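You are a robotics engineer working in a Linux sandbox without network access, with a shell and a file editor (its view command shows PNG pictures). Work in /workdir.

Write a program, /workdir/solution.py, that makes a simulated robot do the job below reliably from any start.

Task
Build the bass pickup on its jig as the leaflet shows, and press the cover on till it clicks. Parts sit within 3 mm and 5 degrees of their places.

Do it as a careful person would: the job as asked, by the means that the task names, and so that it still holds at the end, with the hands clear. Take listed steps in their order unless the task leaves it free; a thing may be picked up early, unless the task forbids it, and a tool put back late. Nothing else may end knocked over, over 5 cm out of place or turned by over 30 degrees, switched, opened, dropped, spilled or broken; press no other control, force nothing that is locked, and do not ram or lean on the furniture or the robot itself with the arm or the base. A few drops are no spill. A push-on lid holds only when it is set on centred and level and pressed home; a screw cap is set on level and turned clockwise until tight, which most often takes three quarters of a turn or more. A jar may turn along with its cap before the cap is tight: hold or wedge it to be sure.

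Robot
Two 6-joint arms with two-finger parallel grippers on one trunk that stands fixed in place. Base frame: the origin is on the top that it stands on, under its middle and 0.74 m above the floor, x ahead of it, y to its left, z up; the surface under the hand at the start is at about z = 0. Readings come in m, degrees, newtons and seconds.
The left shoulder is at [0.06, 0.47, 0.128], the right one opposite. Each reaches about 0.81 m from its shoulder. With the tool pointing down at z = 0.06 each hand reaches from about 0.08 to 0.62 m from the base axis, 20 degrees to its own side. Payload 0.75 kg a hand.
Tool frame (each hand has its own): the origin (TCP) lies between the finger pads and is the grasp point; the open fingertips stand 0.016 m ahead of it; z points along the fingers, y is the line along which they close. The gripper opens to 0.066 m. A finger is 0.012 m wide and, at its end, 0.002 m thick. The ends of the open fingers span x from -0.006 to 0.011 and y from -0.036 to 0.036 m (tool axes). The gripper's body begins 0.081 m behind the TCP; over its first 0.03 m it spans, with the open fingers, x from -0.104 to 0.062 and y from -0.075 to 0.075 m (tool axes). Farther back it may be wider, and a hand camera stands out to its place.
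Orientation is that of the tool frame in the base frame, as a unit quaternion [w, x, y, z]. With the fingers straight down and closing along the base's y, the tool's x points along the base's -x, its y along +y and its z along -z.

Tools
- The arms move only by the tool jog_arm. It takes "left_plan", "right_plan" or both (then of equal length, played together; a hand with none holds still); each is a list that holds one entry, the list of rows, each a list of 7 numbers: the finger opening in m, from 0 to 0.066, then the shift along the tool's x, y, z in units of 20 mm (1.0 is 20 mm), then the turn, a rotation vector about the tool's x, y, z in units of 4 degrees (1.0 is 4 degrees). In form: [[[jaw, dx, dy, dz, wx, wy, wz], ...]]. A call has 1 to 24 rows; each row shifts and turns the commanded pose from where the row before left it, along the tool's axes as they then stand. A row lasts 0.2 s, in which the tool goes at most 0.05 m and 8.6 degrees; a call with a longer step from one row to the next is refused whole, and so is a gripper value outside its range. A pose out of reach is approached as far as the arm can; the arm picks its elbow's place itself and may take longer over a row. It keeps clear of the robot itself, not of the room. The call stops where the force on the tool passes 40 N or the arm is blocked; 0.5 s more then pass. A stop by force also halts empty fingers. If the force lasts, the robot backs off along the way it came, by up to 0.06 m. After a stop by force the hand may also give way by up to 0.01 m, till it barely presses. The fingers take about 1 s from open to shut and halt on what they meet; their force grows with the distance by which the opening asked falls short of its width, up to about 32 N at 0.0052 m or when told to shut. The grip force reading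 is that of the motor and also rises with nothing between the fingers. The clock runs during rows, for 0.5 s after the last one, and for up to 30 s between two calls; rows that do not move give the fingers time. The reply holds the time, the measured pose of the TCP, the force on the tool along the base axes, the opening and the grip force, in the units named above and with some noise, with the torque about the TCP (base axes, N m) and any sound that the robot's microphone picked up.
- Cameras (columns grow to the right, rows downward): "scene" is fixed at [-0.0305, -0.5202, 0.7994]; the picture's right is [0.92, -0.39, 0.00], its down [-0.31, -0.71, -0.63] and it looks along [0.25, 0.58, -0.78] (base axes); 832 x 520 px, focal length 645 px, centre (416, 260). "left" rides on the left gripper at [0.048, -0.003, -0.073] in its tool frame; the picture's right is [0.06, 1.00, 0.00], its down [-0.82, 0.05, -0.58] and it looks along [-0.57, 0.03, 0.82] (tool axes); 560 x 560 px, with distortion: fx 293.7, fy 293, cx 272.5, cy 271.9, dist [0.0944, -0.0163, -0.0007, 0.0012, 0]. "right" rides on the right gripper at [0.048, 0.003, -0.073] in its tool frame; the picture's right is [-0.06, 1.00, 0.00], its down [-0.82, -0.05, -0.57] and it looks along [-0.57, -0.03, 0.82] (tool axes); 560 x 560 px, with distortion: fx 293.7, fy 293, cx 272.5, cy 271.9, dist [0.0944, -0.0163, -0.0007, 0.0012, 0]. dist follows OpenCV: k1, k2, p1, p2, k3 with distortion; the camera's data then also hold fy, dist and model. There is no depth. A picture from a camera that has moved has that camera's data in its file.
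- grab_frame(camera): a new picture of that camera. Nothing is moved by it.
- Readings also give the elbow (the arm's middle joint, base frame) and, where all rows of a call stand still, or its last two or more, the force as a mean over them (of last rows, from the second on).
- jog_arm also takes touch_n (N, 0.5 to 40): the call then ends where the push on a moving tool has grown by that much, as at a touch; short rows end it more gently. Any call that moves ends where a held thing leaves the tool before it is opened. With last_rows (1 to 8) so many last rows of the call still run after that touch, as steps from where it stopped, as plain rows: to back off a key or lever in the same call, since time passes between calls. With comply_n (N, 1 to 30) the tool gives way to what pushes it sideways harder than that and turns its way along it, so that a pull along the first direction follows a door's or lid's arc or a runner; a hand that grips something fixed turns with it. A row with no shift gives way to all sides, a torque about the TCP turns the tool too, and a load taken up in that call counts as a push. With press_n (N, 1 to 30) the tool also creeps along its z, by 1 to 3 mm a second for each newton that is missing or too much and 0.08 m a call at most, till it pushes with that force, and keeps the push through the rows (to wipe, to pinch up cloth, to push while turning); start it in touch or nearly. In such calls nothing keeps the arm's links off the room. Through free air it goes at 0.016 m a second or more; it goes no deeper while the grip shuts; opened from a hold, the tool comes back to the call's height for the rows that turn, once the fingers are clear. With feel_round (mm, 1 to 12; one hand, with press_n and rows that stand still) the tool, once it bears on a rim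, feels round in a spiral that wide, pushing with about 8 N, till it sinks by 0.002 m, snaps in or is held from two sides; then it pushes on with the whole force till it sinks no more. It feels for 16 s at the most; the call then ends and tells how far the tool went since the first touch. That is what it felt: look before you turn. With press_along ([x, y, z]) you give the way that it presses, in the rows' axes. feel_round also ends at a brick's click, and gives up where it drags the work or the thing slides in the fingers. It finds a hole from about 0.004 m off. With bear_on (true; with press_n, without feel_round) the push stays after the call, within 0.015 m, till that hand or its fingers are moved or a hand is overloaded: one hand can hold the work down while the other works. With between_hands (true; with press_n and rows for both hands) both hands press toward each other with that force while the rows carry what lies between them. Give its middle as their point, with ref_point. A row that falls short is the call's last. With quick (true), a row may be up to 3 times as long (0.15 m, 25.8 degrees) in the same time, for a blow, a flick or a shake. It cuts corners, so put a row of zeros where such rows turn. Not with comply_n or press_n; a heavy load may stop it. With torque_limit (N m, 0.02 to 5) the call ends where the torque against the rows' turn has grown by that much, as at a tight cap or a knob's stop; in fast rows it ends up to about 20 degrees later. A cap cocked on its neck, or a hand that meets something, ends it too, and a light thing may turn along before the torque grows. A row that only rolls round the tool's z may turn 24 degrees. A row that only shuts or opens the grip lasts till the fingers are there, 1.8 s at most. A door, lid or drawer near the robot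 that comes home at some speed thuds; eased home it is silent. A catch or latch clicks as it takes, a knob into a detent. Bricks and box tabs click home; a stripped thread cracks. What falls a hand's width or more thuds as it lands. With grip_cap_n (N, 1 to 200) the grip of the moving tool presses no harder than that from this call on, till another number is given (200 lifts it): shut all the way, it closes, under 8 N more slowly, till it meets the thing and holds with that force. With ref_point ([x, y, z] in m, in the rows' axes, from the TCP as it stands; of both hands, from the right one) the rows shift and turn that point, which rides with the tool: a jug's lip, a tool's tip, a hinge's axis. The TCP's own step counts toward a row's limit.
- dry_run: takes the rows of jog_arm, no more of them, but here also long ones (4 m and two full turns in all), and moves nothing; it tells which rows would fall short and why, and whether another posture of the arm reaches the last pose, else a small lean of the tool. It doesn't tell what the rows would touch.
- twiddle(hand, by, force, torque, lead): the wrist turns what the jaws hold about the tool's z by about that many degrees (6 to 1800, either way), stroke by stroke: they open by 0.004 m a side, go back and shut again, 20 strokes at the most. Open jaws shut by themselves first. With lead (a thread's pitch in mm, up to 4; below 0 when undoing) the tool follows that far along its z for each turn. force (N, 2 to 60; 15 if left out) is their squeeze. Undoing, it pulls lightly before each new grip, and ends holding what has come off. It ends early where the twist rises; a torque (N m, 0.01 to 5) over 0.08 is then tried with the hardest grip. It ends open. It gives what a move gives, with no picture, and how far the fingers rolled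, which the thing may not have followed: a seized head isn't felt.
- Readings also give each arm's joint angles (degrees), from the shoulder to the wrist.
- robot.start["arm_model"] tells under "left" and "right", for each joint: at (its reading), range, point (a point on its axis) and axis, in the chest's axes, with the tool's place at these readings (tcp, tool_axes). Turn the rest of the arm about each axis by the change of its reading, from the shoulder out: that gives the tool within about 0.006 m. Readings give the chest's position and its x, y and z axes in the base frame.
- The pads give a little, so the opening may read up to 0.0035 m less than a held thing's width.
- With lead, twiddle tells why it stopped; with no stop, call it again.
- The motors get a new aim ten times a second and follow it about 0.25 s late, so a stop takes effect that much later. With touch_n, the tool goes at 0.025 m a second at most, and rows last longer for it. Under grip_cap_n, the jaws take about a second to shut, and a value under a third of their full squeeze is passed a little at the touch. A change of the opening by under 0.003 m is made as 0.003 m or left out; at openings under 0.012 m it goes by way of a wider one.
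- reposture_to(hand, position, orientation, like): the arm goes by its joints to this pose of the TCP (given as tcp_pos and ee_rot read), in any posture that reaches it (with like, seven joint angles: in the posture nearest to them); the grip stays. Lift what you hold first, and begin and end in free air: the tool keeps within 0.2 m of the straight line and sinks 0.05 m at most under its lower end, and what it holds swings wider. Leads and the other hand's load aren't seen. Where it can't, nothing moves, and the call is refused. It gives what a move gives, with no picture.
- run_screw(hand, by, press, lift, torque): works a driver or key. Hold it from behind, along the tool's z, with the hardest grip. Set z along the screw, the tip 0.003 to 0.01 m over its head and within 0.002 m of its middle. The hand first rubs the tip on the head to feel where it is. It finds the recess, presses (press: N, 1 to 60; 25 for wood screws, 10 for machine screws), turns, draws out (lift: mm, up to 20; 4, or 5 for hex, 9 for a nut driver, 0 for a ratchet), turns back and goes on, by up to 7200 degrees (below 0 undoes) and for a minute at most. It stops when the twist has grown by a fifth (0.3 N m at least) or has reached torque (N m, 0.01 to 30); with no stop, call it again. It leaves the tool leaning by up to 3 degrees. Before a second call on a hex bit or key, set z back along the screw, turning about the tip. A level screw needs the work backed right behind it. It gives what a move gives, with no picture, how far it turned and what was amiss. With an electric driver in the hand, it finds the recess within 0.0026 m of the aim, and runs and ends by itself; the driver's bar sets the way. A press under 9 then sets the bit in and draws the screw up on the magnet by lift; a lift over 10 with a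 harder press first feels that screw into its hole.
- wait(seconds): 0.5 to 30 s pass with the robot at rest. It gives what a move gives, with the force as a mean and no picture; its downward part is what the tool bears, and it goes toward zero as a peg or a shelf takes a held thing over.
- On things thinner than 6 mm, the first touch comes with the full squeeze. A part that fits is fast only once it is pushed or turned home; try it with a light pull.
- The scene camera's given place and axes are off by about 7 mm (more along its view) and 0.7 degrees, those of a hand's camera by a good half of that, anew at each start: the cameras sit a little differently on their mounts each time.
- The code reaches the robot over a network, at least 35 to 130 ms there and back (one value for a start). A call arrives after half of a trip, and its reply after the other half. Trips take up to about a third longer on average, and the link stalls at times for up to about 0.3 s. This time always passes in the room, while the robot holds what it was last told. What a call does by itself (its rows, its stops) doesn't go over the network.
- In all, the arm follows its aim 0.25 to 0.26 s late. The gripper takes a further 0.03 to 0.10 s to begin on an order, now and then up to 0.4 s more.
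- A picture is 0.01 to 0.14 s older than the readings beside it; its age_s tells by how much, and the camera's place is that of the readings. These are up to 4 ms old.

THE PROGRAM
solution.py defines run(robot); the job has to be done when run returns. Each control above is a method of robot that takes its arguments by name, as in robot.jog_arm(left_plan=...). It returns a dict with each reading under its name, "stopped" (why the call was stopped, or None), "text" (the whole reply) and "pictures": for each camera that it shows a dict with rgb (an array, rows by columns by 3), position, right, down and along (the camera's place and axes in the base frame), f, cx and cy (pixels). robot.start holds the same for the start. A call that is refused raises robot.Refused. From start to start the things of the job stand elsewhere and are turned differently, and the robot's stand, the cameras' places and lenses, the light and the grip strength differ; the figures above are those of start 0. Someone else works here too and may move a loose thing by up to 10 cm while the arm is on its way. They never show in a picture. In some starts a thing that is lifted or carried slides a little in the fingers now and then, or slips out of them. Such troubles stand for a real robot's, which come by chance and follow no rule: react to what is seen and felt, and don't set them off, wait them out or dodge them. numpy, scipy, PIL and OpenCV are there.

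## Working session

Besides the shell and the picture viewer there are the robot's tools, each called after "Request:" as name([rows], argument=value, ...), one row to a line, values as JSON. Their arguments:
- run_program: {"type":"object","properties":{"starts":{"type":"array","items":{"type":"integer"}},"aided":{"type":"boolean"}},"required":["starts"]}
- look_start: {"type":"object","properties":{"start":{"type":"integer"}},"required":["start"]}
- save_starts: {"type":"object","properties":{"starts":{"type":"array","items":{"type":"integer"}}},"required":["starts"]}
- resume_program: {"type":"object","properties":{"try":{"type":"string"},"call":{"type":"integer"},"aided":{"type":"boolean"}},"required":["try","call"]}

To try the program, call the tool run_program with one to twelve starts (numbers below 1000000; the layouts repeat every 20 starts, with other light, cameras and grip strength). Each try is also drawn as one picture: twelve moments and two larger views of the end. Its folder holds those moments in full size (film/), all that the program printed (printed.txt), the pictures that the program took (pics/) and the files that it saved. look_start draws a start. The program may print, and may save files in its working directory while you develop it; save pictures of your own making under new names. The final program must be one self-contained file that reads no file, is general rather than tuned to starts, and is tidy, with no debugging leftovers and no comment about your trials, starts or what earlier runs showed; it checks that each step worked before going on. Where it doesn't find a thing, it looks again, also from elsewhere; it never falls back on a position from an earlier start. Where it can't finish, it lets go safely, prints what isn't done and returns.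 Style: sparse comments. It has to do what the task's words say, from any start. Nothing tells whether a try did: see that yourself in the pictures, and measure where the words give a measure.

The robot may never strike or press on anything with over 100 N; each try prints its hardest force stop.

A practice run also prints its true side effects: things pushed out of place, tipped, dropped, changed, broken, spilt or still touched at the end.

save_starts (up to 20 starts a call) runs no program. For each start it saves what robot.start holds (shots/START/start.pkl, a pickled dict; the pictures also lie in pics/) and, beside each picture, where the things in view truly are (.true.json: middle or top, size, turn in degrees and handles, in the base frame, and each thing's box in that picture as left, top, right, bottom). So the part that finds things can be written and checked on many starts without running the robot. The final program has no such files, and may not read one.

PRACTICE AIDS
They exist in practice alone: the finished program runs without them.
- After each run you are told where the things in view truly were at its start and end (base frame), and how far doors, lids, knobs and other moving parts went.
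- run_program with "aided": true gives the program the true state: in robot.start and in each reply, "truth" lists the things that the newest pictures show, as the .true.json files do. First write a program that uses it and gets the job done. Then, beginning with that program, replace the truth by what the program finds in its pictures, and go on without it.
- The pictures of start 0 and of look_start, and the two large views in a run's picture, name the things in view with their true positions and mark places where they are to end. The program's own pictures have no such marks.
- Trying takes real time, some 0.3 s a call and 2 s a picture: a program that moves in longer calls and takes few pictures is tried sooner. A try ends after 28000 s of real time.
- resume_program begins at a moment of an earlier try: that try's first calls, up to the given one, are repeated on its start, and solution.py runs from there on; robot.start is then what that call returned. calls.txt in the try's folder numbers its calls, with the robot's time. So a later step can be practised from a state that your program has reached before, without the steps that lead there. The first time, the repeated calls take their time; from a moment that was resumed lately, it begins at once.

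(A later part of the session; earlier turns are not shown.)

```bash
cd /workdir/dev; sed -n 1,420p s_job.py
```

```text
from s_find import *
# ---- the job

COVER_FOOT = 1.9
FLAT = np.array([1, 1, 0, 0, 0, 1])
SEATS = [("baseplate", 0, 0, 0), ("magnet", 0, 0, FLOOR)] + [("coil", x, 0, LEDGE) for x in ROWS[::-1]]
SEATS += [("pole", x, y, FLOOR) for x in ROWS for y in HOLES] + [("cover", 0, 0, COVER_FOOT)]
SEATS = [Part(kind, pose((x, y, JIG_TOP + z))) for kind, x, y, z in SEATS]
SURVEY = {"left": [(20, 20, 0), (-60, 80, 25), (100, 110, -15), (-50, 230, 0), (90, 260, -15)],
          "right": [(20, -20, 0), (100, -110, 15), (-70, -110, -25), (-70, -220, 0), (100, -240, 15), (-60, -320, 0), (70, -340, -15)]}
SPOTS = [(x, y) for x in range(-65, 125, 20) for y in range(-240, 250, 20)]
SCENERY = [((-55, -55, 0), (55, 55, 70)), ((-80, 365, 0), (165, 575, 40)), ((-80, -575, 0), (165, -365, 40))]


class Lost(Trouble):
    """A part is not where it was thought to be."""

    def __init__(self, part):
        super().__init__("the %s is not where it should be" % part.kind)
        self.part = part


def likeliest(part, T, like):
    """Of the poses in which the part looks as at T, the one turned least from another pose."""
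    return max(likenesses(part, T), key=lambda other: np.trace(other[:3, :3].T @ like[:3, :3]))


def misfit(part, seat):
    """How far a part is from a seat: aside and above in mm, and turned in degrees."""
    d, R = part.centre - seat.centre, likeliest(part, part.T, seat.T)[:3, :3]
    return np.hypot(*d[:2]), d[2], max(angle(R[:, k], np.eye(3)[k]) for k in ((2,) if part.kind == "pole" else (1, 2)))


def sits(part, seat):
    aside, above, turned = misfit(part, seat)
    above = max(above - 3, min(above, 0)) if part.kind == "cover" else above
    return part.kind == seat.kind and aside < 2.2 and abs(above) < 1.5 and turned < (6 if part.kind == "pole" else 3)


class Job:
    def __init__(self, robot):
        self.robot, self.arms = robot, [Arm(robot, side) for side in ("left", "right")]
        self.parts, self.leaflet, self.trunk, self.shunned = [], LEAFLET_PLACE, None, []
        self.held = self.hold = self.grasped = self.home = None
        self.troubles, self.presses, self.clicked = 0, 0, False

    @property
    def busy(self):
        return min(self.arms, key=lambda arm: arm.parked)

    def occupant(self, seat):
        return next((part for part in self.parts if part.kind == seat.kind and sits(part, seat)), None)

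    def loose(self):
        return [part for part in self.parts if not any(sits(part, seat) for seat in SEATS if seat.kind == part.kind)]

    def room(self, but=None):
        return Room([part for part in self.parts if part not in (but, self.held)], self.leaflet, self.trunk)

    # ---- planning

    def seat_goals(self, part, seat):
        return [(0.0, T, ENTRY[part.kind][1]) for T in likenesses(part, seat.T)]

    def spot_goals(self, part, lie, arms, cost=0.0):
        """Free places on the board, easy for one of these arms, where a part may be put down in the attitude lie."""
        room, goals, spots = self.room(part), [], []
        corners = apply(pose(R=lie), part.half * list(itertools.product((-1, -0.5, 0, 0.5, 1), np.linspace(-1, 1, 9), (-1, 1))))
        flips = [pose(), pose(R=rot("x", 180))] if part.kind == "pole" else [pose()]
        for spot in sorted(SPOTS, key=lambda spot: np.linalg.norm(spot - part.centre[:2]) + 0.5 * np.hypot(*spot)):
            at = np.r_[spot, BOARD_TOP - corners[:, 2].min()]
            if min(np.linalg.norm(at[:2] - other) for other in spots + [part.centre[:2]]) < 35 or room.beside(at[None] * [1, 1, 0] + UP * (BOARD_TOP + 1), 0) < 24:
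                continue
            if min(awkward(arm, hand_at(at, outward(arm, at))) for arm in arms) > 0.6:
                continue
            for yaw in range(0, 360, 30):
                P = apply(pose(at, rot("z", yaw)), corners)
                if (ground(P) == BOARD_TOP).all() and room.beside(P * [1, 1, 0] + UP * (BOARD_TOP + 1), 0) > 12:
                    goals += [(cost, pose(at, rot("z", yaw) @ lie) @ flip @ pose(-UP * part.half[2]), 0.5) for flip in flips]
                    spots.append(at[:2])
            if len(goals) > 40 * len(flips):
                break
        return goals

    def cheapest(self, parts, goals_of, limit):
        best = None
        for part in parts:
            goals = goals_of(part)
            plan = plan_move(self.arms, self.room(part), part, goals, self.shunned, best[1].cost - 1.0 if best else limit) if goals else None
            best = (part, plan, goals) if plan else best
        return best

    def choose(self, seat):
        """The next move toward filling a seat: the part, the plan, and the goals that it serves."""
        loose = sorted(self.loose(), key=lambda part: np.linalg.norm(part.centre - [40, self.busy.chain.shoulder[1] / 4, 0]))
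        wanted = [part for part in loose if part.kind == seat.kind]
        standing, lying = [part for part in wanted if part.upright], [part for part in wanted if not part.upright]
        direct = self.cheapest(standing, lambda part: self.seat_goals(part, seat), 14)
        if direct and direct[1].cost < 4:
            return direct
        ease = [viewpoint(arm, self.room(), seat.centre, 80)[0] for arm in self.arms]
        arms = [arm for arm, cost in zip(self.arms, ease) if cost < min(ease) + 0.4]
        near = [part for part in loose if any(0 < np.linalg.norm(part.centre - other.centre) < 75 for other in wanted)]

        def moved(part):
            return self.spot_goals(part, part.lie, arms)

        choice = (self.cheapest([part for part in standing if not part.staged], moved, direct[1].cost - 1.5 if direct else 12) or direct
                  or self.cheapest(lying * (seat.kind == "pole"), lambda part: self.spot_goals(part, np.eye(3), arms), 8)
                  or self.cheapest(lying, moved, 14) or self.cheapest(near, moved, 10))
        if not choice:
            raise Trouble("no %s can be taken" % seat.kind)
        return choice

    # ---- getting about and looking

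    def go(self, arm, T, jaw=None):
        """Takes a hand to a pose, over everything that stands about."""
        for other in self.arms:
            if other is not arm and not other.parked:
                self.park(other)
        room, start, path = self.room(), arm.pose, []
        hanging = [(3.8, y * arm.jaw / 2, 16) for y in (-1, 1)]
        if self.held:
            hanging += list(apply(self.hold, self.held.half * list(itertools.product((-1, 1), (-1.3, 1.3), (0, 2)))))
        if np.linalg.norm(gap(T, start) * [1, 1, 0, 60, 60, 60]) > 8 or not arm.synced:
            ends = [raised(P, max(0, room.top + 14 - apply(P, hanging)[:, 2].min())) for P in (start, T)]
            if not arm.synced:
                arm.move(ends[0], mm=12, free=False)
                arm.sync()
            for back, up in ((0, 0), (0, 35), (-35, 35), (0, 90), (-70, 70)):
                path = [nudge(P, np.r_[back, 0, up, 0, 0, 0]) for P in ends]
                if self.passable(arm, room, ends[0], *path, ends[1]):
                    break
            path = [P for P, Q in zip([ends[0], *path, ends[1]], [start, ends[0], path[0], path[1]]) if np.linalg.norm(gap(P, Q)) > 2e-3]
            path = path[:-1] if path and np.allclose(path[-1], T) else path
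        arm.parked = False
        arm.move(*path, T, mm=25 if self.held else 35)
        if jaw is not None and jaw != arm.jaw:
            arm.grip(jaw)

    def passable(self, arm, room, *poses):
        corners = [arm.joints_for(T) for T in poses]
        return all(q is not None for q in corners) and all(
            room.clearance(arm.cal.model(q)[0], arm.jaw) > 3 for a, b in zip(corners, corners[1:]) if (a != b).any() for q in arm.route(a, b)[:-1])

    def park(self, arm):
        at = arm.chain.shoulder * [1, 0.9, 0] + [260, 0, 230] + arm.cal.x[:3]
        self.go(arm, hand_at(at, outward(arm, at)))
        arm.parked = True

    def look(self, arm, tries=1):
        if self.held:
            self.held.T = arm.pose @ self.hold
        return arm.look(blockers(self.parts)[1:], tries)

    def find_jig(self, arm):
        """Finds the board by the jig's red stripe, and returns views of the arm's side of it."""
        side = np.sign(arm.chain.shoulder[1])
        for x, y, heading in ((205, 10, 90), (200, 70, 90), (260, 40, 110), (200, -40, 80), (260, 140, 50)):
            arm.cal, arm.offset, arm.parked = Calibration(arm.chain, np.zeros(3)), np.zeros(6), False
            arm.move(raised(arm.pose, 20), hand_at((x, y * side, 200), -heading * side))
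            view, best = arm.picture(), (0.65, None, None)
            arm.find_fingers(view)
            arm.mask_fingers(view)
            view.T = arm.pose @ arm.mount
            for middle in stripe_places(view):
                arm.cal = Calibration(arm.chain, np.r_[-middle - [37.4, 0], 0])
                score = arm.locate(view, shape=STRIPE) and arm.locate(view, tries=16)
                best = max(best, (score, arm.cal, arm.offset), key=lambda option: option[0])
                if score > 0.8:
                    break
            if best[1]:
                _, arm.cal, arm.offset = best
                self.trunk = arm.cal.x[:2].copy()
                views = self.survey(arm, SURVEY[arm.side][:2])
                if all(view.located > 0.6 for view in views):
                    return views + self.survey(arm, SURVEY[arm.side][2:])
        raise Trouble("the jig was not found")

    def survey(self, arm, targets, distance=150):
        views = []
        for x, y, twist in targets:
            T = viewpoint(arm, self.room(), (x, y, BOARD_TOP), distance, twist)[1]
            if T is not None:
                self.go(arm, T, 66)
                views.append(self.look(arm, 4))
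        return views

    def take_stock(self, views, levels, low=(-230, -420), high=(300, 350)):
        """Adds the parts that these views show to the list."""
        for kind, place in RESTS.items():
            if all(part.kind != kind for part in self.parts):
                part = Part(kind, pose(place))
                if self.confirm(views, part, 10.0):
                    self.parts.append(part)
        for seat in self.undone() if len(levels) > 2 else ():
            part, over = Part(seat.kind, seat.T), best_views(views, seat.centre)
            missing = sum(other.kind == seat.kind for other in self.parts) < COUNTS[seat.kind]
            if missing and len(over) > 1 and self.inspect(over, part, seat) and part.score > 0.62:
                self.parts.append(part)
        trunk = pose(np.r_[self.trunk, 0])
        scenery = [(self.leaflet, *LEAFLET.boxes[0])] + [(trunk, *box) for box in SCENERY]
        for part in sorted(detect(views, self.parts, scenery, low, high, levels), key=lambda part: -part.score):
            if part.score > 0.6 or sum(other.kind == part.kind for other in self.parts) < COUNTS[part.kind]:
                part.lay(part.T)
                self.parts.append(part)
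        log("STOCK", [(p.kind, np.round(p.centre).astype(int).tolist(), "" if p.upright else "lying", round(float(p.score), 2)) for p in self.loose()])  #DBG

    def confirm(self, views, part, reach=6.0):
        """Measures a part where it is thought to be, and tells whether it is there."""
        found = measure(views, part, blockers(self.parts, part), reach)
        seen = Part(part.kind, found.T)
        log("  see", part.kind, found.score, found.count, gap(found.T, part.T) * DEG)  #DBG
        if found.score < 0.5 or found.score < 0.65 and not colour_fits(best_views(views, seen.centre), seen):
            return False
        part.lay(found.T)
        part.score = found.score
        return True

    def search(self, round_about=None):
        """Looks for missing parts near a point, or everywhere from new places."""
        shift = np.random.default_rng(len(self.shunned) + self.troubles).uniform(-30, 30, 3)
        if round_about is None:
            views = [view for arm in sorted(self.arms, key=lambda arm: arm.parked) for view in self.survey(arm, SURVEY[arm.side] + shift)]
            self.parts = [part for part in self.parts if part not in self.loose() or self.confirm(views, part)]
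            self.take_stock(views, LEVELS)
        else:
            x, y = round_about[:2]
            arm = min(self.arms, key=lambda arm: arm.parked + viewpoint(arm, self.room(), (x, y, BOARD_TOP), 150)[0])
            views = self.survey(arm, [(x + dx, y + dy, shift[2]) for dx, dy in ((0, 0), (50, 50), (-50, 50), (-50, -50), (50, -50))])
            self.take_stock(views, LEVELS, (x - 140, y - 140), (x + 140, y + 140))

    # ---- handling a part

    def take(self, part, plan, goals):
        """Grips and lifts a part, unless a closer look shows that the plan no longer suits it."""
        arm, planned = plan.arm, part.T
        over = max(T[2, 3] for T, _, _ in part.blocks()) + 5 - apply(part.T @ inv(plan.hold), TIP)[2]
        for height in (HOVER, min(over, 20)):
            self.go(arm, raised(part.T @ inv(plan.hold), height), 66 if height == HOVER else None)
            if not self.confirm([self.look(arm)], part, 12.0 if height == HOVER else 8.0):
                raise Lost(part)
            if np.linalg.norm(gap(part.T, planned) * [1, 1, 1, 45, 45, 45]) > 4:
                return False
            if height == HOVER:
                arm.grip(plan.opening)
        for attempt in range(4):
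            tool, home = part.T @ inv(plan.hold), part.T
            arm.move(tool, mm=6)
            arm.settle(tool, 1.4, 0.9, 5)
            arm.grip(0)
            miss = apply(inv(arm.pose), apply(tool, TIP)) - TIP
            tilt = rotvec(arm.pose[:3, :3].T @ tool[:3, :3])[1]
            log("  grip", part.kind, arm.width, miss)  #DBG
            if not -3.8 < arm.width - 2 * part.stance()[1][0] < 2.5:
                self.shunned.append((arm.side, tool))
                raise Lost(part)
            self.held, self.grasped, self.home = part, None, home
            self.hold = pose(TIP + miss * [1, 0, 1], turn([0, tilt, 0])) @ pose(-TIP) @ plan.hold
            self.watch(arm)
            depth = max(T[2, 3] for T, _, _ in part.blocks()) - apply(arm.pose, TIP)[2]
            if (depth > 2 or part.kind == "baseplate") and self.way_down(arm, goals)[0] is not None:
                self.shunned.append((arm.side, tool))
                arm.move(raised(tool, 8), mm=6, rest=0, free=False)
                return True
            arm.grip(plan.opening)
            self.held = None
            part.lay(nudge(home, gap(part.T, home) * FLAT))
        self.shunned.append((arm.side, tool))
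        raise Trouble("the %s could not be gripped well" % part.kind)

    def holding(self, arm):
        return self.held is not None and arm.width > 2 * self.held.stance()[1][0] - 4.5

    def watch(self, arm):
        """Looks at the held part and measures how it sits in the fingers, where it may slide down or swing."""
        part, view = self.held, self.look(arm)
        if not self.holding(arm):
            raise Trouble("the %s slipped out" % part.kind)
        bare, shape, tool, others = copy.copy(view), part.shape, arm.pose, blockers(self.parts, part)[1:]
        if part.kind == "pole":
            bare.free, shape = view.whole, WHOLE_POLE
        fresh, pads = self.grasped is None, apply(tool, TIP - 3 * UP)
        before = tool @ (self.hold if fresh else self.grasped)

        def attempt(slide, swing):
            T = raised(pose(pads) @ pose(R=turn(tool[:3, 1] * np.radians(swing))) @ pose(-pads) @ before, -slide)
            loose = np.array([np.r_[UP * (0.2 if fresh else 2), 0, 0, 0], np.r_[cross(tool[:3, 1], T[:3, 3] - pads), tool[:3, 1]] * 0.04])
            cov = np.linalg.inv(turned(spread([1 if fresh else 0.2, 0.4, 0.2], [1.5, 0.5, 1]), tool[:3, :3]))
            return fit(bare, shape, T, np.linalg.inv(cov + loose.T @ loose), 6, others)

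        best = first = attempt(0, 0)
        for swings, good, margin in (((0,), 0.85, 0.05), ((-9, 9, -20, 20), 0.58 if part.kind == "pole" else 0.72, 0.1)):
            if best.score < good and not fresh:
                found = max((attempt(slide, swing) for slide in (0, 3, 6, 9, -3, -6) for swing in swings), key=lambda found: found.score)
                best = found if found.score > best.score + margin else best
        log("  held", part.kind, first.score, best.score, best.count, gap(inv(tool) @ best.T, inv(tool) @ before) * DEG)  #DBG
        note_item(view, shape, best.T)  #DBG
        if best.score > 0.45:
            self.hold, part.T = inv(tool) @ best.T, best.T
        if fresh or best is not first:
            self.grasped = self.hold
        return view

    def seat_shift(self, view, seat):
        """How the part that bears a seat stands off its own place."""
        bearers = [other for other in SEATS[:SEATS.index(seat)] if other.kind == "baseplate" or other.kind == "coil" and seat.kind == "pole"]
        if not bearers:
            return pose()
        place = min(bearers, key=lambda other: abs(other.T[0, 3] - seat.T[0, 3]))
        bearer = self.occupant(place)
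        found = fit(view, bearer.shape, bearer.T, spread([0.5, 0.5, 0.1], [0.1, 0.1, 0.4]), 4, blockers(self.parts, bearer))
        note_item(view, bearer.shape, found.T)  #DBG
        d = gap(likeliest(bearer, found.T if found.score > 0.5 and found.count > 50 else bearer.T, place.T), place.T)
        log("  bearer", found.score, found.count, d * DEG)  #DBG
        return nudge(place.T, d * FLAT) @ inv(place.T)

    def lower(self, arm, goal, stop, enough):
        """Lowers the held part toward its goal, and steers it to the middle where it catches. Tells whether it got low enough."""
        tool, steer, caught, stop = goal @ inv(self.hold), np.zeros(2), 0, min(stop, enough - 1.2)
        d = gap(arm.pose @ self.hold, goal)
        for _ in range(12):
            before, level = d[2], max(d[2] - (3.0 if caught else 4.5), stop - 0.4 - 0.7 * caught)
            arm.move(nudge(tool, np.r_[steer, level, 0, 0, 0]), mm=2.5, rest=0, free=False)
            d = gap(arm.pose @ self.hold, goal)
            log("  lower", d * DEG, steer, arm.reply[arm.side + "_force"])  #DBG
            if d[2] < stop + 0.9 or d[2] < enough and before - d[2] < 0.8 or caught == 4:
                break
            if d[2] >= enough and (before - d[2] < 0.8 or d[2] - level > 2.2):
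                caught += 1
                steer -= unit(d[:2]) * 1.2
        if caught:
            arm.move(arm.pose, mm=2.5, rest=0, free=False)
        return d[2] < enough

    def way_down(self, arm, goals, preferred=None):
        """The goal that the held part can best be set on, and the height at which the fingers stop."""
        goals = [(cost + 2 * (T is not preferred), T, top + 0.7) for cost, T, top in goals]
        return landing(arm, self.room(), self.held, self.hold, goals)[1:]

    def put(self, arm, goals, seat=None):
        """Sets the held part down on a seat or a free place and lets go."""
        part, shift, goal = self.held, pose(), None
        entry, highest = ENTRY[part.kind] if seat else (2.0, 0.5)
        for aside in (None, (0, 0), (0, 0), (0.9, 0), (-0.9, 0), (0, 0.9), (0, -0.9)):
            goal, stop = self.way_down(arm, [(cost, T, top + 0.6) for cost, T, top in goals], goal)
            if goal is None:
                raise Trouble("the %s can't be set down as it is held" % part.kind)
            self.go(arm, raised(shift @ goal @ inv(self.hold), entry + (4.5 if aside else 16)))
            view = self.watch(arm)
            if not aside:
                continue
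            shift = self.seat_shift(view, seat) if seat else shift
            aim = nudge(shift @ goal, np.r_[aside, 0, 0, 0, 0])
            feet = apply(self.hold, [(0, y * (part.half[1] - 4), 0) for y in (-1, 1)] if part.upright else [(0, 0, 0)])
            arm.settle(raised(aim @ inv(self.hold), entry + 2), 0.8 if seat else 2.0, 2.0, 5, feet)
            enough = min(max(stop + 1.5, highest), entry - 1.2) if seat else stop + 1.5
            down = self.lower(arm, aim, stop, enough)
            self.watch(arm)
            d = gap(arm.pose @ self.hold, aim)
            log("  before release", down, d * DEG)  #DBG
            if d[2] < enough + 0.5 * down and (np.hypot(*d[:2]) < 2.5 or not seat):
                break
            arm.move(raised(arm.pose, max(entry + 3 - d[2], 2)), mm=4, rest=0, free=False)
        else:
            raise Trouble("the %s would not go in" % part.kind)
        arm.grip(2 * part.stance()[1][0] + 7)
        self.held, part.pressed = None, False
        part.lay(shift @ goal if seat else raised(part.T, -d[2]))

    def set_aside(self, arm):
        """Puts the held part down where it came from or on a free place."""
        part = self.held
        self.watch(arm)
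        goals = self.spot_goals(part, part.lie, [arm]) + self.spot_goals(part, part.T[:3, :3], [arm], 4.0)
        self.put(arm, goals + [(0.0, self.home, 0.5)] * int(self.home[2, 3] < JIG_TOP - 1))

    def withdraw(self, arm):
        """Draws the empty hand straight up."""
        tool = arm.pose
        rise = min(HOVER - 4, self.room().top + HOVER - apply(tool, TIP)[2])
        if rise > 3:
            arm.move(raised(tool, rise / 3), raised(tool, rise), mm=12, free=False)
        arm.grip(66)

    def both_sides(self, point):
        return self.survey(self.busy, [(*point[:2], twist) for twist in (-50, 50)], 85)

    def check(self, part, seat):
        """Inspects a part at its seat, from two sides where one look leaves doubt."""
        if part.kind == "magnet" or not self.inspect([self.look(self.busy)], part, seat, doubtful=True):
            if not self.inspect(self.both_sides(seat.centre), part, seat):
                raise Lost(part)

    def inspect(self, views, part, seat, doubtful=False):
        """Measures how far down a part has gone at its seat, and tells whether it is there."""
        place, others = likeliest(part, seat.T, part.T), blockers(self.parts, part)
        seated = nudge(place, gap(part.T, place) * FLAT)
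        prior = spread(*{"pole": ([0.3, 0.3, 1], 1), "magnet": ([0.6, 1.2, 0.15], [2, 1, 1])}.get(part.kind, ([0.5, 0.5, 1], [3, 3, 1])))
        fits = [fit(views, part.shape, raised(seated, z), prior, 6, others) for z in np.arange(0, ENTRY[part.kind][0], 2.5)]
        found = max(fits, key=lambda found: found.score + 0.08 * (found is fits[0]))
        log("  inspect", part.kind, found.score, found.count, gap(found.T, place) * DEG, np.array([f.score for f in fits]))  #DBG
        for view in views:  #DBG
            note_item(view, part.shape, found.T)  #DBG
        seen = Part(part.kind, found.T)
        if found.score < 0.55 or not colour_fits(views, seen) or doubtful and not sits(seen, seat):
            return False
        part.T, part.score = found.T, found.score
        if sits(part, seat) and part.kind != "cover":
            prior = spread([0.5, 0.5 + (part.kind == "magnet"), 0.1], [0.1, 0.1, 1])
            part.T = nudge(place, gap(fit(views, part.shape, seated, prior, 4, others).T, place) * FLAT)
        return True

    def press(self, part, force, along=0.0):
        """Presses straight down on a part with shut fingers, and returns the arm that did it."""
        point, options = apply(part.T, (0, along, 2 * part.half[2])), []
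        for arm, heading, pitch, roll in itertools.product(self.arms, (90, 270), (0, -8, 8, -16, 16), (0, -5, 5, -10, 10, -16, 16)):
            T = hand_at(point, heading, pitch, roll)
            options.append((np.hypot(pitch, roll) / 5 + arm.parked + twisted(arm, T) + awkward(arm, T), arm, T))
```

```bash
cd /workdir/dev; sed -n 420,600p s_job.py; cat s_arm.py
```

```text
            options.append((np.hypot(pitch, roll) / 5 + arm.parked + twisted(arm, T) + awkward(arm, T), arm, T))
        _, arm, T = min(options, key=lambda option: option[0])
        if arm.parked or np.linalg.norm(gap(T, arm.pose)[3:]) > 0.3:
            self.go(arm, raised(T, HOVER), 66)
            self.look(arm)
        self.go(arm, raised(T, 14), 0)
        arm.settle(raised(T, 3), 1.0, 1.5)
        arm.heard = ""
        arm.move(raised(T, -2), mm=2, rest=0, free=False)
        arm.send([arm.command] * 14, press_n=force, press_along=(-T[2, :3]).tolist())
        log("  press", gap(arm.pose, T) * DEG, arm.reply[arm.side + "_force"])  #DBG
        arm.command, arm.synced, part.pressed = arm.command_for(arm.q, arm.q), False, True
        self.go(arm, raised(T, HOVER - 4), 66)
        return arm

    def topple(self, arm, part, face):
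        """Pushes a coil that stands on its edge over with one finger, so that this face comes up."""
        way, F = -face * unit(part.T[:3, 2] * [1, 1, 0]), part.stance()[0]
        tool = arm.pose
        arm.grip(66)
        arm.move(nudge(tool, np.r_[way * 40, 0, 0, 0]), mm=4, free=False)
        part.T = pose(F[:3, 3] + way * 17, F[:3, :3])
        self.withdraw(arm)

    # ---- the steps

    def advance(self, seat):
        """Makes one move toward filling a seat."""
        wanted = [part for part in self.loose() if part.kind == seat.kind]
        if not wanted:
            self.search()
            if self.undone()[:1] == [seat] and all(part.kind != seat.kind for part in self.loose()):
                raise Trouble("no %s is to be found" % seat.kind)
            return
        for part in wanted:
            if misfit(part, seat)[0] < 2.5 and part.upright and not part.pressed:
                self.press(part, 4)
                return self.check(part, seat)
        part, plan, goals = self.choose(seat)
        arm, final = plan.arm, sits(Part(part.kind, plan.goal), seat)
        log("PLAN", SEATS.index(seat), part.kind, part.centre, arm.side, plan.cost, "to", plan.goal[:3, 3], "hold", np.degrees(rotvec(plan.hold[:3, :3] @ DOWN)))  #DBG
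        face = np.sign(part.T[:2, 2] @ (part.centre[:2] - [25, 0]))
        if not self.take(part, plan, goals):
            return
        self.put(arm, goals, seat if final else None)
        part.staged = True
        if part.kind == "coil" and not part.upright:
            self.topple(arm, part, face)
        else:
            self.withdraw(arm)
        if final:
            self.check(part, seat)
        elif not self.confirm([self.look(arm)], part, 16.0):
            raise Lost(part)
        if sits(part, seat) or not final:
            self.shunned.pop()

    def review(self):
        """Checks from two sides that the coils and poles are home."""
        views = self.both_sides((0, 0))
        for seat in SEATS[2:-1]:
            if not self.inspect(views, self.occupant(seat), seat, doubtful=True):
                self.check(self.occupant(seat), seat)

    def close(self, cover):
        """Presses the cover, and tells whether it clicked."""
        arm = self.press(cover, 30, (0, 0, 19, -19)[self.presses % 4])
        self.presses += 1
        self.clicked = "snap" in arm.heard or "click" in arm.heard
        self.check(cover, SEATS[-1])
        if not self.clicked:
            raise Trouble("the cover did not click")

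    def recover(self, trouble):
        """Frees the hand after a step that went wrong, and looks for what has gone astray."""
        arm, missing = self.busy, getattr(trouble, "part", None)
        if self.holding(arm):
            self.set_aside(arm)
        elif self.held:
            missing, self.held.T, self.held = self.held, arm.pose @ self.hold, None
        elif arm.jaw == 0:
            arm.grip(min(arm.width + 12, 66))
        self.withdraw(arm)
        if missing in self.parts:
            self.parts.remove(missing)
            self.search(missing.centre)

    def begin(self):
        for arm in self.arms:
            arm.find_fingers(View(self.robot.start["pictures"][arm.side]))
            arm.sync()
        views = []
        for idle, arm in (self.arms, self.arms[::-1]):
            at = idle.chain.shoulder * [1, 0.9, 0] + [260, 0, 230] + idle.cal.x[:3]
            idle.move(raised(idle.pose, 20), hand_at(at, outward(idle, at)))
            idle.parked = True
            views += self.find_jig(arm)
        self.leaflet = find_leaflet(views)
        self.take_stock(views, LEVELS[:2])

    def undone(self):
        return [seat for seat in SEATS if not self.occupant(seat)]

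    def work(self):
        """Goes through the leaflet's steps, trying again where one fails."""
        self.begin()
        trouble, reviewed = None, False
        for _ in range(70):
            undone = self.undone()
            if self.clicked or self.troubles > 6:
                break
            try:
                if trouble:
                    self.recover(trouble)
                elif not undone:
                    self.close(self.occupant(SEATS[-1]))
                elif undone[0].kind == "cover" and not reviewed:
                    self.review()
                    reviewed = self.undone() == undone
                else:
                    self.advance(undone[0])
                trouble = None
            except Trouble as error:
                trouble, self.troubles = error, self.troubles + 1
                log("TROUBLE", error)  #DBG

    def leave(self):
        """Puts down whatever is still held and takes both hands away."""
        arm = self.busy
        if self.holding(arm):
            try:
                self.set_aside(arm)
            except Trouble:
                arm.grip(min(arm.width + 12, 66))
            self.withdraw(arm)
        self.held = None
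        if not arm.parked and self.trunk is not None:
            self.park(arm)


def run(robot):
    robot = Timed(robot)  #DBG
    job = Job(robot)
    for stage in (job.work, job.leave):
        try:
            stage()
        except Exception as error:
            print("Stopped:", error)
            import traceback; log(traceback.format_exc())  #DBG
    missing = [seat.kind for seat in job.undone()]
    if missing or not job.clicked:
        faults = ["%d of %d %s not in place" % (missing.count(kind), count, kind) for kind, count in COUNTS.items() if kind in missing]
        print("Not done:", ", ".join(faults + ["cover not clicked on"] * (not job.clicked)))
    else:
        print("The pickup is built and its cover has clicked on.")
    robot.report(); dump()  #DBG
from s_cal import *
from s_shapes import *
from dbg import *  #DBG
# ---- arms

WAIST_LIMIT = np.radians(76.3)
SAG = np.radians([0, -1.7, -1.8, 0, 0, 0])
FRICTION = np.radians([0.3, 0.52, 0.33, 0.15, 0.15, 0.2])


class Trouble(Exception):
    """A step that went wrong and may be tried again."""


def lever(p):
    """Takes a nudge about the point p to the same motion about the origin."""
    A = np.eye(6)
    A[:3, 3:] = cross(p, np.eye(3)).T
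    return A


class Arm:
    """One arm with its camera. Poses are those of the tool in the board frame."""

    def __init__(self, robot, side):
        self.robot, self.side, self.chain = robot, side, Chain(robot.start, side)
        self.mount = inv(self.chain.tool) @ View(robot.start["pictures"][side]).read
        self.cal, self.offset, self.heard = Calibration(self.chain, np.zeros(3)), np.zeros(6), ""
        self.read(robot.start)
        self.lag = np.c_[SAG, FRICTION, np.zeros(6)]
        self.lag_cov = np.tile(np.diag(np.radians([0.3, 0.15, 0.1]) ** 2), (6, 1, 1))
        self.jaw, self.command, self.synced, self.parked = 66.0, self.command_for(self.q, self.q), False, False

    def read(self, reply):
        w, x, y, z = reply[self.side + "_ee_rot"]
        T = pose(np.array(reply[self.side + "_tcp_pos"]) * 1000.0, Rotation.from_quat([x, y, z, w]).as_matrix())
        rough = np.radians(reply[self.side + "_joint angles"])[self.chain.moving]
        exact = self.chain.solve(T, rough)
        self.q = rough if exact is None or np.abs(exact - rough).max() > 0.02 else exact
        self.width, self.reply = reply[self.side + "_grip_width"] * 1000.0, reply
        self.heard += str(reply.get("heard", ""))

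    def call(self, control, **arguments):
        try:
            self.read(control(**arguments))
        except self.robot.Refused as refusal:
            self.command, self.synced = self.q.copy(), False
            raise Trouble("a move was refused: %s" % refusal)

    @property
    def pose(self):
        return nudge(self.cal.model(self.q)[0], self.offset)

    def joints_for(self, T):
        return self.cal.readings(nudge(T, -self.offset), self.chain.zero * [1, 1, 1, 0, 1, 0])

    def sync(self):
        """Makes the commanded pose known again."""
        T = self.chain.forward(self.command)
        x, y, z, w = Rotation.from_matrix(T[:3, :3]).as_quat().tolist()
        like = np.zeros(7)
        like[self.chain.moving] = np.degrees(self.command)
        self.call(self.robot.reposture_to, hand=self.side, position=(T[:3, 3] / 1000).tolist(), orientation=[w, x, y, z], like=like.tolist())
        self.synced = True
        note_move(self, "sync")  #DBG

    def send(self, commands, **options):
        """Plays joint commands, one a row. Tells whether all of them ran."""
        rows, last = [], self.chain.forward(self.command)
        for q in commands:
            T = self.chain.forward(np.r_[min(q[0], WAIST_LIMIT), q[1:]])
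            step = inv(last) @ T
            rows.append([self.jaw / 1000, *(step[:3, 3] / 20).tolist(), *(np.degrees(rotvec(step[:3, :3])) / 4).tolist()])
            last = T
        for k in range(0, len(rows), 24):
            self.call(self.robot.jog_arm, **{self.side + "_plan": [rows[k:k + 24]]}, **options)
            reply, q = self.reply, commands[min(k + 23, len(rows) - 1)]
            self.command = np.r_[min(q[0], WAIST_LIMIT), q[1:]]
            note_move(self, options)  #DBG
            if reply["stopped"] or any("out of reach" in key for key in reply):
                log("STOP", self.side, reply["stopped"], [v for k, v in reply.items() if "out of reach" in k])  #DBG
                self.command, self.synced = self.q.copy(), False
                return False
        return True

    def glide(self, corners, mm=35.0, degrees=7.0, rest=1, **options):
        """Plays a path of joint commands in rows no longer than given."""
        commands, last = [], self.command
        for q in corners:
            d = gap(self.chain.forward(q), self.chain.forward(last))
            n = int(max(np.linalg.norm(d[:3]) / mm, np.degrees(np.linalg.norm(d[3:])) / degrees, np.degrees(np.abs(q - last).max()) / degrees)) + 1
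            commands += [last + (q - last) * (k + 1) / n for k in range(n)]
            last = q
        return self.send(commands + [last] * rest, **options)

    def command_for(self, q, coming_from):
        """The command that makes the joints come to rest at q against gravity and friction."""
        way = np.clip((q - coming_from) / np.radians(0.15), -1, 1)
        return q + (self.lag * np.c_[self.chain.load(q), way, np.ones(6)]).sum(1)

    def learn_lag(self, moved):
        """Refines sag and friction from a free move whose last stretch turned the joints so far."""
        terms = np.c_[self.chain.load(self.q), np.sign(moved), np.ones(6)]
        for j in np.flatnonzero(np.abs(moved) > np.radians(0.25)):
            h, P = terms[j], self.lag_cov[j]
            miss = self.command[j] - self.q[j] - h @ self.lag[j]
            gain = P @ h / (h @ P @ h + np.radians(0.17) ** 2)
            self.lag[j] += gain * np.clip(miss, -0.007, 0.007)
            P += np.diag([0, 0, np.radians(0.02) ** 2]) - np.outer(gain, h @ P)

    def route(self, start, end):
        """Joint readings along a way on which the wrist goes straight and the fingertips rise evenly."""
        ends = [self.chain.forward(q) for q in (start, end)]
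        a, b = (np.r_[apply(T, self.chain.wrist)[:2], apply(T, TIP)[2]] for T in ends)
        n = int(max(np.linalg.norm(b - a) / 30, np.degrees(np.abs(end - start).max()) / 6.5)) + 1
        way = []
        for t in np.arange(1, n + 1) / n:
            q = start + (end - start) * t
            R = self.chain.forward(q)[:3, :3]
            straight = self.chain.solve(pose(a + (b - a) * t - np.r_[R[:2] @ self.chain.wrist, R[2] @ TIP], R), q)
            way.append(q if straight is None else straight)
        return way

    def move(self, *poses, mm=35.0, rest=1, jaw=None, free=True):
        self.jaw = self.jaw if jaw is None else jaw
        commands, last = [], self.q
        for T in poses:
            commands += commands[-1:]
            goal = self.joints_for(T)
            if goal is None:
                raise Trouble("a pose is out of reach")
            for q in self.route(last, goal):
                commands.append(self.command_for(q, last))
                moved, last = q - last, q
        if not self.glide(commands, mm, rest=rest):
            raise Trouble("the %s arm was stopped" % self.side)
        if free:
            self.learn_lag(moved)

    def settle(self, T, side=0.8, height=1.0, tries=6, points=(TIP,)):
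        """Aims again until these points of the tool are near enough to where T has them."""
        for _ in range(tries):
            d = apply(T, points) - apply(self.pose, points)
            log("   settle", d.ravel())  #DBG
            if np.hypot(d[:, 0], d[:, 1]).max() < side and np.abs(d[:, 2]).max() < height:
                return True
            self.move(T, mm=6.0, rest=0)
        return False

    def grip(self, opening, **options):
        self.jaw = opening
        self.send([self.command] * 2, **options)

    def picture(self):
        view = View(self.robot.grab_frame(camera=self.side)["pictures"][self.side])
        note_picture(self, view)  #DBG
        return view

    def find_fingers(self, view):
        """Learns how the camera sits on its mount from the fingers' dark outline."""
        view, outline, shape, best = copy.copy(view), copy.copy(view), fingers_shape(self.width), None
        grey = view.img.max(2)
        outline.img = np.dstack([np.maximum(grey, 1.4 * np.percentile(grey[len(grey) // 2:], 25) + 5)] * 3)
        view.T = outline.T = self.mount
        ray = unit(TIP - self.mount[:3, 3])
        for depth in (0, -7, 7, -14, 14, -21, 21):
            for aside in (0, -5, 5):
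                found = fit(outline, shape, pose(), spread(6, 0.3), 25, start=pose(ray * depth + [0, aside, 0]))
                found = fit(view, shape, pose(), spread(6, 0.3), 4, start=found.T)
                best = found if best is None or found.score > best.score else best
            if best.score > 0.93:
                break
        log(self.side, "fingers", best.score, gap(inv(best.T) @ self.mount, self.mount) * DEG)  #DBG
        if best.score > 0.82:
            self.mount = inv(best.T) @ self.mount
        return best.score > 0.82

    def mask_fingers(self, view):
        hidden, view.whole = np.zeros_like(view.free), view.free.copy()
        for side in (-1, 1):
            for points in (FINGER, KNUCKLE):
                uv = view.pixels(apply(inv(self.mount), finger(points, side, self.width)))
                cv2.fillPoly(hidden, [np.round(np.clip(uv, -5000, 5000)).astype(np.int32)], 255)
        view.free[cv2.dilate(hidden, np.ones((7, 7), np.uint8)) > 0] = 0

    def locate(self, view, blockers=(), tries=1, shape=BOARD):
        """Finds where the picture was taken from by the board's edges, and learns from it. Returns how well they match."""
        tool, cov = self.cal.predict(self.q)
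        view.T, A = tool @ self.mount, lever(tool[:3, 3])
        cov = A @ cov @ A.T
        doubt = np.sqrt(np.trace(cov[3:, 3:])) * view.f
        rng, best = np.random.default_rng(0), None
        for k in range(tries):
            start = nudge(pose(), np.linalg.cholesky(cov) @ rng.normal(size=6) * (0.7 if k else 0))
            found = fit(view, shape, pose(), np.linalg.inv(cov), np.clip(3 * doubt, 5, 25), blockers, start)
            best = found if best is None or found.score * found.count > best.score * best.count else best
        good = best.score > 0.5 and best.count > 40
        if good:
            view.T = inv(best.T) @ view.T
            self.cal.learn(self.q, inv(best.T) @ tool, A.T @ best.info @ A)
        self.offset = gap(view.T @ inv(self.mount), self.cal.model(self.q)[0])
        log("  look", self.side, view.name, round(best.score, 2), best.count, gap(view.T @ inv(self.mount), tool) * DEG)  #DBG
        note_pose(view)  #DBG
        return best.score * good

    def look(self, blockers=(), tries=1):
        view = self.picture()
        self.mask_fingers(view)
        view.located = self.locate(view, blockers, tries)
        return view
```

```bash
cd /workdir/dev; cat s_plan.py; cat s_cal.py
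```

```text
from s_arm import *
# ---- parts and the room round them

DOWN = np.diag([-1.0, 1.0, -1.0])


class Part:
    """A part of the pickup at pose T in the board frame."""

    SHAPES = {"baseplate": [PLATE], "magnet": [MAGNET], "coil": [COIL, WHOLE_COIL], "pole": [POLE, LYING_POLE], "cover": [COVER]}
    SIZES = {"baseplate": (22.5, 43.4, 3.45), "magnet": (5.5, 34.1, 2.4), "coil": (10.9, 42.0, 6.15),
             "pole": (4.75, 4.75, 10.0), "cover": (25.5, 46.5, 9.6)}

    def __init__(self, kind, T):
        self.kind, self.T, self.score, self.staged, self.pressed = kind, T, 0.0, False, False
        self.half = np.array(self.SIZES[kind])

    @property
    def centre(self):
        return apply(self.T, UP * self.half[2])

    @property
    def upright(self):
        return abs(self.T[2, 2]) > 0.7

    @property
    def shape(self):
        return self.SHAPES[self.kind][0 if self.upright else -1]

    @property
    def box(self):
        return self.T, self.half * [-1, -1.3 if self.kind == "baseplate" else -1, 0], self.half * [1, 1.3 if self.kind == "baseplate" else 1, 2]

    @property
    def lie(self):
        """Its attitude when it rests level on the face that is now lowest."""
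        return self.stance()[0][:3, :3].T @ self.T[:3, :3]

    def stance(self):
        """A frame under the part's middle with z up and y along its length, and its half sizes there."""
        up = int(np.abs(self.T[2, :3]).argmax())
        across, along = sorted({0, 1, 2} - {up}, key=lambda k: self.half[k])
        y, z = self.T[:3, along], self.T[:3, up] * np.sign(self.T[2, up])
        return pose(self.centre - z * self.half[up], np.c_[cross(y, z), y, z]), self.half[[across, along, up]]

    def lay(self, T):
        """Takes a new pose; parts with two like faces are counted the right way up."""
        self.T = T
        if self.kind == "pole" and not self.upright:
            y = unit(T[:3, 2] * [-1, -1, 0])
            self.T = pose(self.centre, np.c_[cross(y, UP), y, UP]) @ pose((0, 10, 0), rot("x", 90))
        elif T[2, 2] < -0.7 and self.kind in ("pole", "coil", "magnet"):
            self.T = T @ pose(UP * 2 * self.half[2], rot("y", 180))

    def blocks(self):
        """Upright blocks (pose of the top's middle, half sizes, rounding) that hold the part."""
        F, half = self.stance()
        if self.kind == "baseplate":
            boxes = PLATE.boxes + [(np.array([x, y, 0]) - 1.2, np.array([x + 1.2, y + 1.2, PIN_TOP])) for x in ROWS for y in (-38, 38)]
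            return [(F @ pose(np.r_[(a + b)[:2] / 2, b[2]]), (b - a)[:2] / 2, 0.0) for a, b in boxes]
        rounding = {"pole": 4.75, "coil": 7.0, "cover": 4.0}.get(self.kind, 0.0) * self.upright
        return [(F @ pose(UP * 2 * half[2]), half[:2] - rounding, rounding)]


def block(x, y, hx, hy, top, rounding=0.0):
    return pose((x, y, top)), np.array([hx, hy]) - rounding, rounding


SURFACES = [block(0, 0, 2000, 2000, 0), block(25.35, 0, 115, 280, BOARD_TOP), block(0, 0, 45, 75, JIG_TOP),
            block(-24.8, -189.25, 38.1, 71.3, 20.55, 5)]
FITTINGS = [block(0, y, 1.9, 1.9, JIG_TOP + 7.5, 1.9) for y in (-51.1, 51.1)]
FITTINGS += [block(x, y + d, hx, 3.5, z) for (x, y, z), hx, span in zip(RESTS.values(), (20, 10), (26, 20)) for d in (-span, span)]
ROBOT = [(0, 0, 52, 100), (-35, 0, 50, 400)] + [(50, y, r, top) for y in (-470, 470) for r, top in ((105, 30), (60, 190))]


def ground(xy):
    """Height of the mat, board, jig or rack under these points."""
    x, y = xy[..., 0], xy[..., 1]
    return np.max([T[2, 3] * (abs(x - T[0, 3]) < half[0] + r) * (abs(y - T[1, 3]) < half[1] + r) for T, half, r in SURFACES], 0)


def finger_points():
    rows = []
    for h in (0, 2.5, 5, 8, 12, 16, 21, 27, 34, 43, 56):
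        for x in np.linspace(-1.2 - 0.363 * h, 8.8 + 0.2 * h, 3 + int(h / 14)):
            rows += [(x, y, 16 - h) for y in np.linspace(0.1 * h, 2 + 0.44 * h, 2 + int(h / 22))]
    return np.array(rows)


def body_points():
    corners = np.array([(62, 0), (62, 45), (35, 75), (-45, 75), (-104, 40), (-104, 0)], float)
    rim = np.vstack([np.linspace(a, b, 4)[:-1] for a, b in zip(corners, corners[1:])] + [corners[-1:]])
    rim = np.vstack([rim, rim * [1, -1]])
    layers = ((1.0, -81), (0.6, -81), (1.0, -125), (0.55, -200))
    return np.vstack([np.c_[rim * scale, np.full(len(rim), z)] for scale, z in layers] + [[(62, y, -62) for y in (-22, 0, 22)]])


FINGER_POINTS, BODY_POINTS = finger_points(), body_points()


class Room:
    """What a hand has to keep clear of."""

    def __init__(self, parts, leaflet, trunk):
        blocks = SURFACES + FITTINGS + [b for part in parts for b in part.blocks()]
        self.top = max(T[2, 3] + np.abs(T[2, :2]) @ (half + r) for T, half, r in blocks)
        blocks += [block(trunk[0] + x, trunk[1] + y, r, r, top, r) for x, y, r, top in ROBOT]
        self.back = np.array([inv(b[0]) for b in blocks])
        self.half, self.rounding = np.array([b[1] for b in blocks]), np.array([b[2] for b in blocks])
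        self.leaflet = inv(leaflet)

    def beside(self, P, headroom):
        """Least distance sideways from the points to anything that they don't pass over."""
        local = P @ self.back[:, :3, :3].transpose(0, 2, 1) + self.back[:, None, :3, 3]
        b, p = np.nonzero(local[..., 2] < headroom)
        out = np.abs(local[b, p, :2]) - self.half[b]
        near = np.linalg.norm(np.maximum(out, 0), axis=1) + np.minimum(out.max(1, initial=-99), 0) - self.rounding[b]
        face = apply(self.leaflet, P)
        before = -face[(np.abs(face[:, 1]) < 225) & (face[:, 2] < 310), 0]
        return min(near.min(initial=99), before.min(initial=99))

    def clearance(self, T, opening):
        """Room round the hand at pose T; its body needs more than its fingers."""
        F = FINGER_POINTS + [0, opening / 2, 0]
        F, body = np.vstack([F, F * [1, -1, 1]]), apply(T, BODY_POINTS)
        fingers = self.beside(apply(T, F), 0.4 + 0.06 * (16 - F[:, 2]))
        return min(fingers, self.beside(body, 6.0) - 3)


def strain(arm, T):
    """How near a pose is to the arm's limits: 0 is easy, infinity is out of reach."""
    q = arm.joints_for(T)
    if q is None:
        return np.inf
    stretch = np.linalg.norm(apply(arm.chain.forward(q), arm.chain.wrist) - arm.chain.shoulder)
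    spare = np.r_[np.degrees(np.minimum(q - arm.chain.range[:, 0], arm.chain.range[:, 1] - q)) / 4 - 1,
                  np.degrees(WAIST_LIMIT - q[0]) * 2 - 0.6, (594 - stretch) / 6, (stretch - 170) / 20,
                  np.degrees(q[4]) / 8 - 1.5, 8 - np.degrees(abs(q[3])) / 12]
    return np.inf if spare.min() < 0 else float((np.maximum(1 - spare / 3, 0) ** 2).sum())


def hand_at(tip, heading, pitch=0.0, roll=0.0):
    """Tool pose with the fingertips at a point and the camera looking toward the heading."""
    R = rot("z", heading) @ DOWN @ rot("y", pitch) @ rot("x", roll)
    return pose(np.asarray(tip, float) - R @ TIP, R)


def outward(arm, point):
    """The heading from the arm's shoulder to a point."""
    d = np.asarray(point)[:2] - (arm.chain.shoulder + arm.cal.x[:3])[:2]
    return np.degrees(np.arctan2(d[1], d[0]))


def viewpoint(arm, room, point, distance, twist=0.0):
    """A pose whose picture shows the point clear of the fingers, and its cost."""
    best = (np.inf, None)
    choices = sorted((abs(turned) / 40 + np.hypot(pitch, roll) / 10, turned, pitch, roll) for turned in (0, -40, 40, -80, 80)
                     for pitch in (0, -12, 12, -24, 24) for roll in (0, -8, 8, -16, 16, -26, 26, -36, 36))
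    for cost, turned, pitch, roll in choices:
        if cost >= best[0]:
            break
        T = hand_at(point, outward(arm, point) + twist + turned, pitch, roll) @ pose((0, 0, -distance))
        cost += strain(arm, T)
        if cost < best[0] and room.clearance(T, 66) > 12:
            best = (cost, T)
    return best


# ---- choosing a grasp

# How far below a part's top the fingertips go, the best first
DEPTHS = {"baseplate": (5.2, 3.8, 2.8), "magnet": (3.6, 2.8), "coil": (6.0, 3.2), "cover": (9.0, 6.0)}
# How high over its seat a part first meets what guides it, and how high it may be let go
ENTRY = {"baseplate": (7.5, 4.2), "magnet": (4.8, 1.6), "coil": (6.3, 4.3), "pole": (17.1, 10.0), "cover": (17.5, 9.0)}
HOVER = 42.0


def grasps(part):
    """Ways to hold a part, the plainest first: cost, tool pose, and what tells the grasp apart in the hand."""
    F, (hx, _, hz) = part.stance()
    standing = part.kind == "pole" and part.upright
    if standing:
        choices = range(0, 360, 15), (0, -9, 9, -18, 18, -27, 27, -36, 36, -45), (0,), (0,), (9.0, 6.0)
    elif part.kind == "pole":
        choices = (90, 270), (0, -9, 9, -18, 18, -26, 26, -33, -38, -44, 36), (0, -7, 7, -14, 14), (0, -4, 4, -7, 7), (8.0, 6.7)
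    else:
        choices = (90, 270), (0, -7, 7, -14, 14, -21, 21, -28, 28), (0, -4, 4, -8, 8, -12, 12, -17, 17), (0, -11, 11), DEPTHS[part.kind]
    table = np.array(list(itertools.product(*choices)), float)
    heading, pitch, roll, shift, depth = table.T
    R = F[:3, :3] @ Rotation.from_euler("ZYX", np.c_[heading, 180 + pitch, roll], degrees=True).as_matrix()
    height = 2 * hz - depth - hx * np.sin(np.radians(abs(roll))) + 2.5 * np.sin(np.radians(abs(pitch)))
    at = apply(F, np.c_[0 * shift, shift, height]) - R @ TIP
    cost = 0.3 * (depth.max() - depth) + abs(roll) / 4 + abs(shift) / 12 + abs(pitch) / 25 + np.maximum(pitch, 0) / 20
    cost += (np.degrees(np.arccos(np.minimum(-R[:, 2, 2], 1))) / 25) ** 2
    return ((cost[k], pose(at[k], R[k]), tuple(table[k, int(standing):])) for k in np.argsort(cost, kind="stable"))


def likenesses(part, T):
    """The poses in which a part looks as it does at T."""
    middle = pose(UP * part.half[2])
    turns = [rot("z", a) for a in range(0, 360, 15 if part.kind == "pole" and abs(T[2, 2]) > 0.7 else 180)]
    if part.kind == "pole":
        turns = [R @ rot("x", a) for R in turns for a in (0, 180)]
    return [T @ middle @ pose(R=R) @ inv(middle) for R in turns]


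def twisted(arm, T):
    return (angle(unit(-T[:3, 0] * [1, 1, 0]), rot("z", outward(arm, T[:3, 3]))[:, 0]) / 110) ** 2


def awkward(arm, T):
    """Cost of working at a tool pose and of hovering over it."""
    cost = strain(arm, T)
    return cost if cost == np.inf else max(cost, strain(arm, raised(T, HOVER)))


def landing(arm, room, part, hold, goals, limit=np.inf):
    """The best goal for a held part: cost, its pose, and the height at which the fingers stop."""
    best, opening = (limit, None, None), 2 * part.stance()[1][0] + 7
    tools = [(cost, goal, highest, goal @ inv(hold)) for cost, goal, highest in goals]
    tools = [(cost + twisted(arm, T), goal, highest, T) for cost, goal, highest, T in tools if T[2, 2] < -0.55]
    for cost, goal, highest, T in sorted(tools, key=lambda option: option[0]):
        if cost > best[0] - 0.3:
            break
        if room.clearance(raised(T, highest), opening) < 1.2 or (cost := cost + awkward(arm, T)) > best[0] - 0.3:
            continue
        for stop in np.linspace(0, highest, 9):
            spare = room.clearance(raised(T, stop), opening)
            if spare >= 1.2:
                best = min(best, (cost + max(0, 3 - spare) / 3 + 0.3 * stop / highest, goal, stop), key=lambda option: option[0])
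                break
    return best


class Plan:
    def __init__(self, cost, arm=None, hold=None, opening=None, goal=None):
        self.cost, self.arm, self.hold, self.opening, self.goal = cost, arm, hold, opening, goal


def plan_move(arms, room, part, goals, shunned=(), limit=14.0):
    """The best way to take a part to one of the goals, each a cost, a pose and a height to let go from."""
    best, landings, width = Plan(limit), {}, 2 * part.stance()[1][0]
    for base, T, key in grasps(part):
        if base >= best.cost - 0.3:
            break
        gaps = None
        for arm in arms:
            cost = base + 0.3 * arm.parked + sum(side == arm.side and np.linalg.norm(gap(T, S) * [1, 1, 1, 60, 60, 60]) < 14 for side, S in shunned)
            cost += twisted(arm, T) + landings.get((arm.side, key), (0,))[0]
            if cost >= best.cost or cost + (here := awkward(arm, T)) >= best.cost:
                continue
            if gaps is None:
                gaps = [(min(room.clearance(T, width + 2 * g), g - 1), g) for g in (6.0, 3.5)]
            spare, g = max(gaps)
            if spare < 0.8:
                break
            hold = inv(T) @ part.T
            if (arm.side, key) not in landings:
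                landings[arm.side, key] = landing(arm, room, part, hold, goals, best.cost - base)
                cost += landings[arm.side, key][0]
            cost += here + max(0, 4 - spare) / 1.5
            if cost < best.cost and landings[arm.side, key][1] is not None:
                best = Plan(cost, arm, hold, min(width + 2 * g, 66), landings[arm.side, key][1])
    return best if best.arm else None
from s_kin import *


class Calibration:
    """Where a hand truly is on the board for given joint readings, learnt from its pictures.

    The unknowns are the base's shift, and each joint's zero and give under load.
    """

    def __init__(self, chain, shift):
        self.chain, self.seen = chain, []
        self.first = np.r_[shift, np.zeros(12)]
        sigma = np.r_[30, 30, 2, np.radians([3, 2, 2, 4, 3.5, 3, 0.01, 2, 3, 5, 5, 0.01])]
        self.prior = np.diag(1 / sigma ** 2)
        self.x, self.cov = self.first.copy(), np.diag(sigma ** 2)

    def model(self, q):
        """The tool's pose and how it moves with each unknown."""
        x, load = self.x, self.chain.load(q)
        T, axes, points = self.chain.joints(q + x[3:9] + x[9:] * load)
        J = twists(axes, points, T[:3, 3])
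        return pose(T[:3, 3] + x[:3], T[:3, :3]), np.hstack([np.eye(6)[:, :3], J, J * load])

    def readings(self, T, near):
        """The joint readings that put the tool at T."""
        true = self.chain.solve(pose(T[:3, 3] - self.x[:3], T[:3, :3]), near)
        if true is None:
            return None
        return true - self.x[3:9] - self.x[9:] * self.chain.load(true - self.x[3:9])

    def learn(self, q, T, info):
        self.seen = self.seen[:20] + self.seen[20:][-25:] + [(q, T, np.linalg.inv(info + spread(300, 60)))]
        for _ in range(2 if len(self.seen) < 6 else 1):
            H, b = self.prior.copy(), self.prior @ (self.first - self.x)
            for q, T, cov in self.seen:
                guess, J = self.model(q)
                W, r = np.linalg.inv(cov + self.play(J)), gap(T, guess)
                W = W / max(1.0, r @ W @ r / 12)
                H += J.T @ W @ J
                b += J.T @ W @ r
            self.x += np.linalg.solve(H, b)
        self.cov = np.linalg.inv(H)

    def play(self, J):
        return J[:, 3:9] @ J[:, 3:9].T * np.radians(0.06) ** 2 + np.linalg.inv(spread(0.2, 0.08))

    def predict(self, q):
        T, J = self.model(q)
        return T, J @ self.cov @ J.T + self.play(J)
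```

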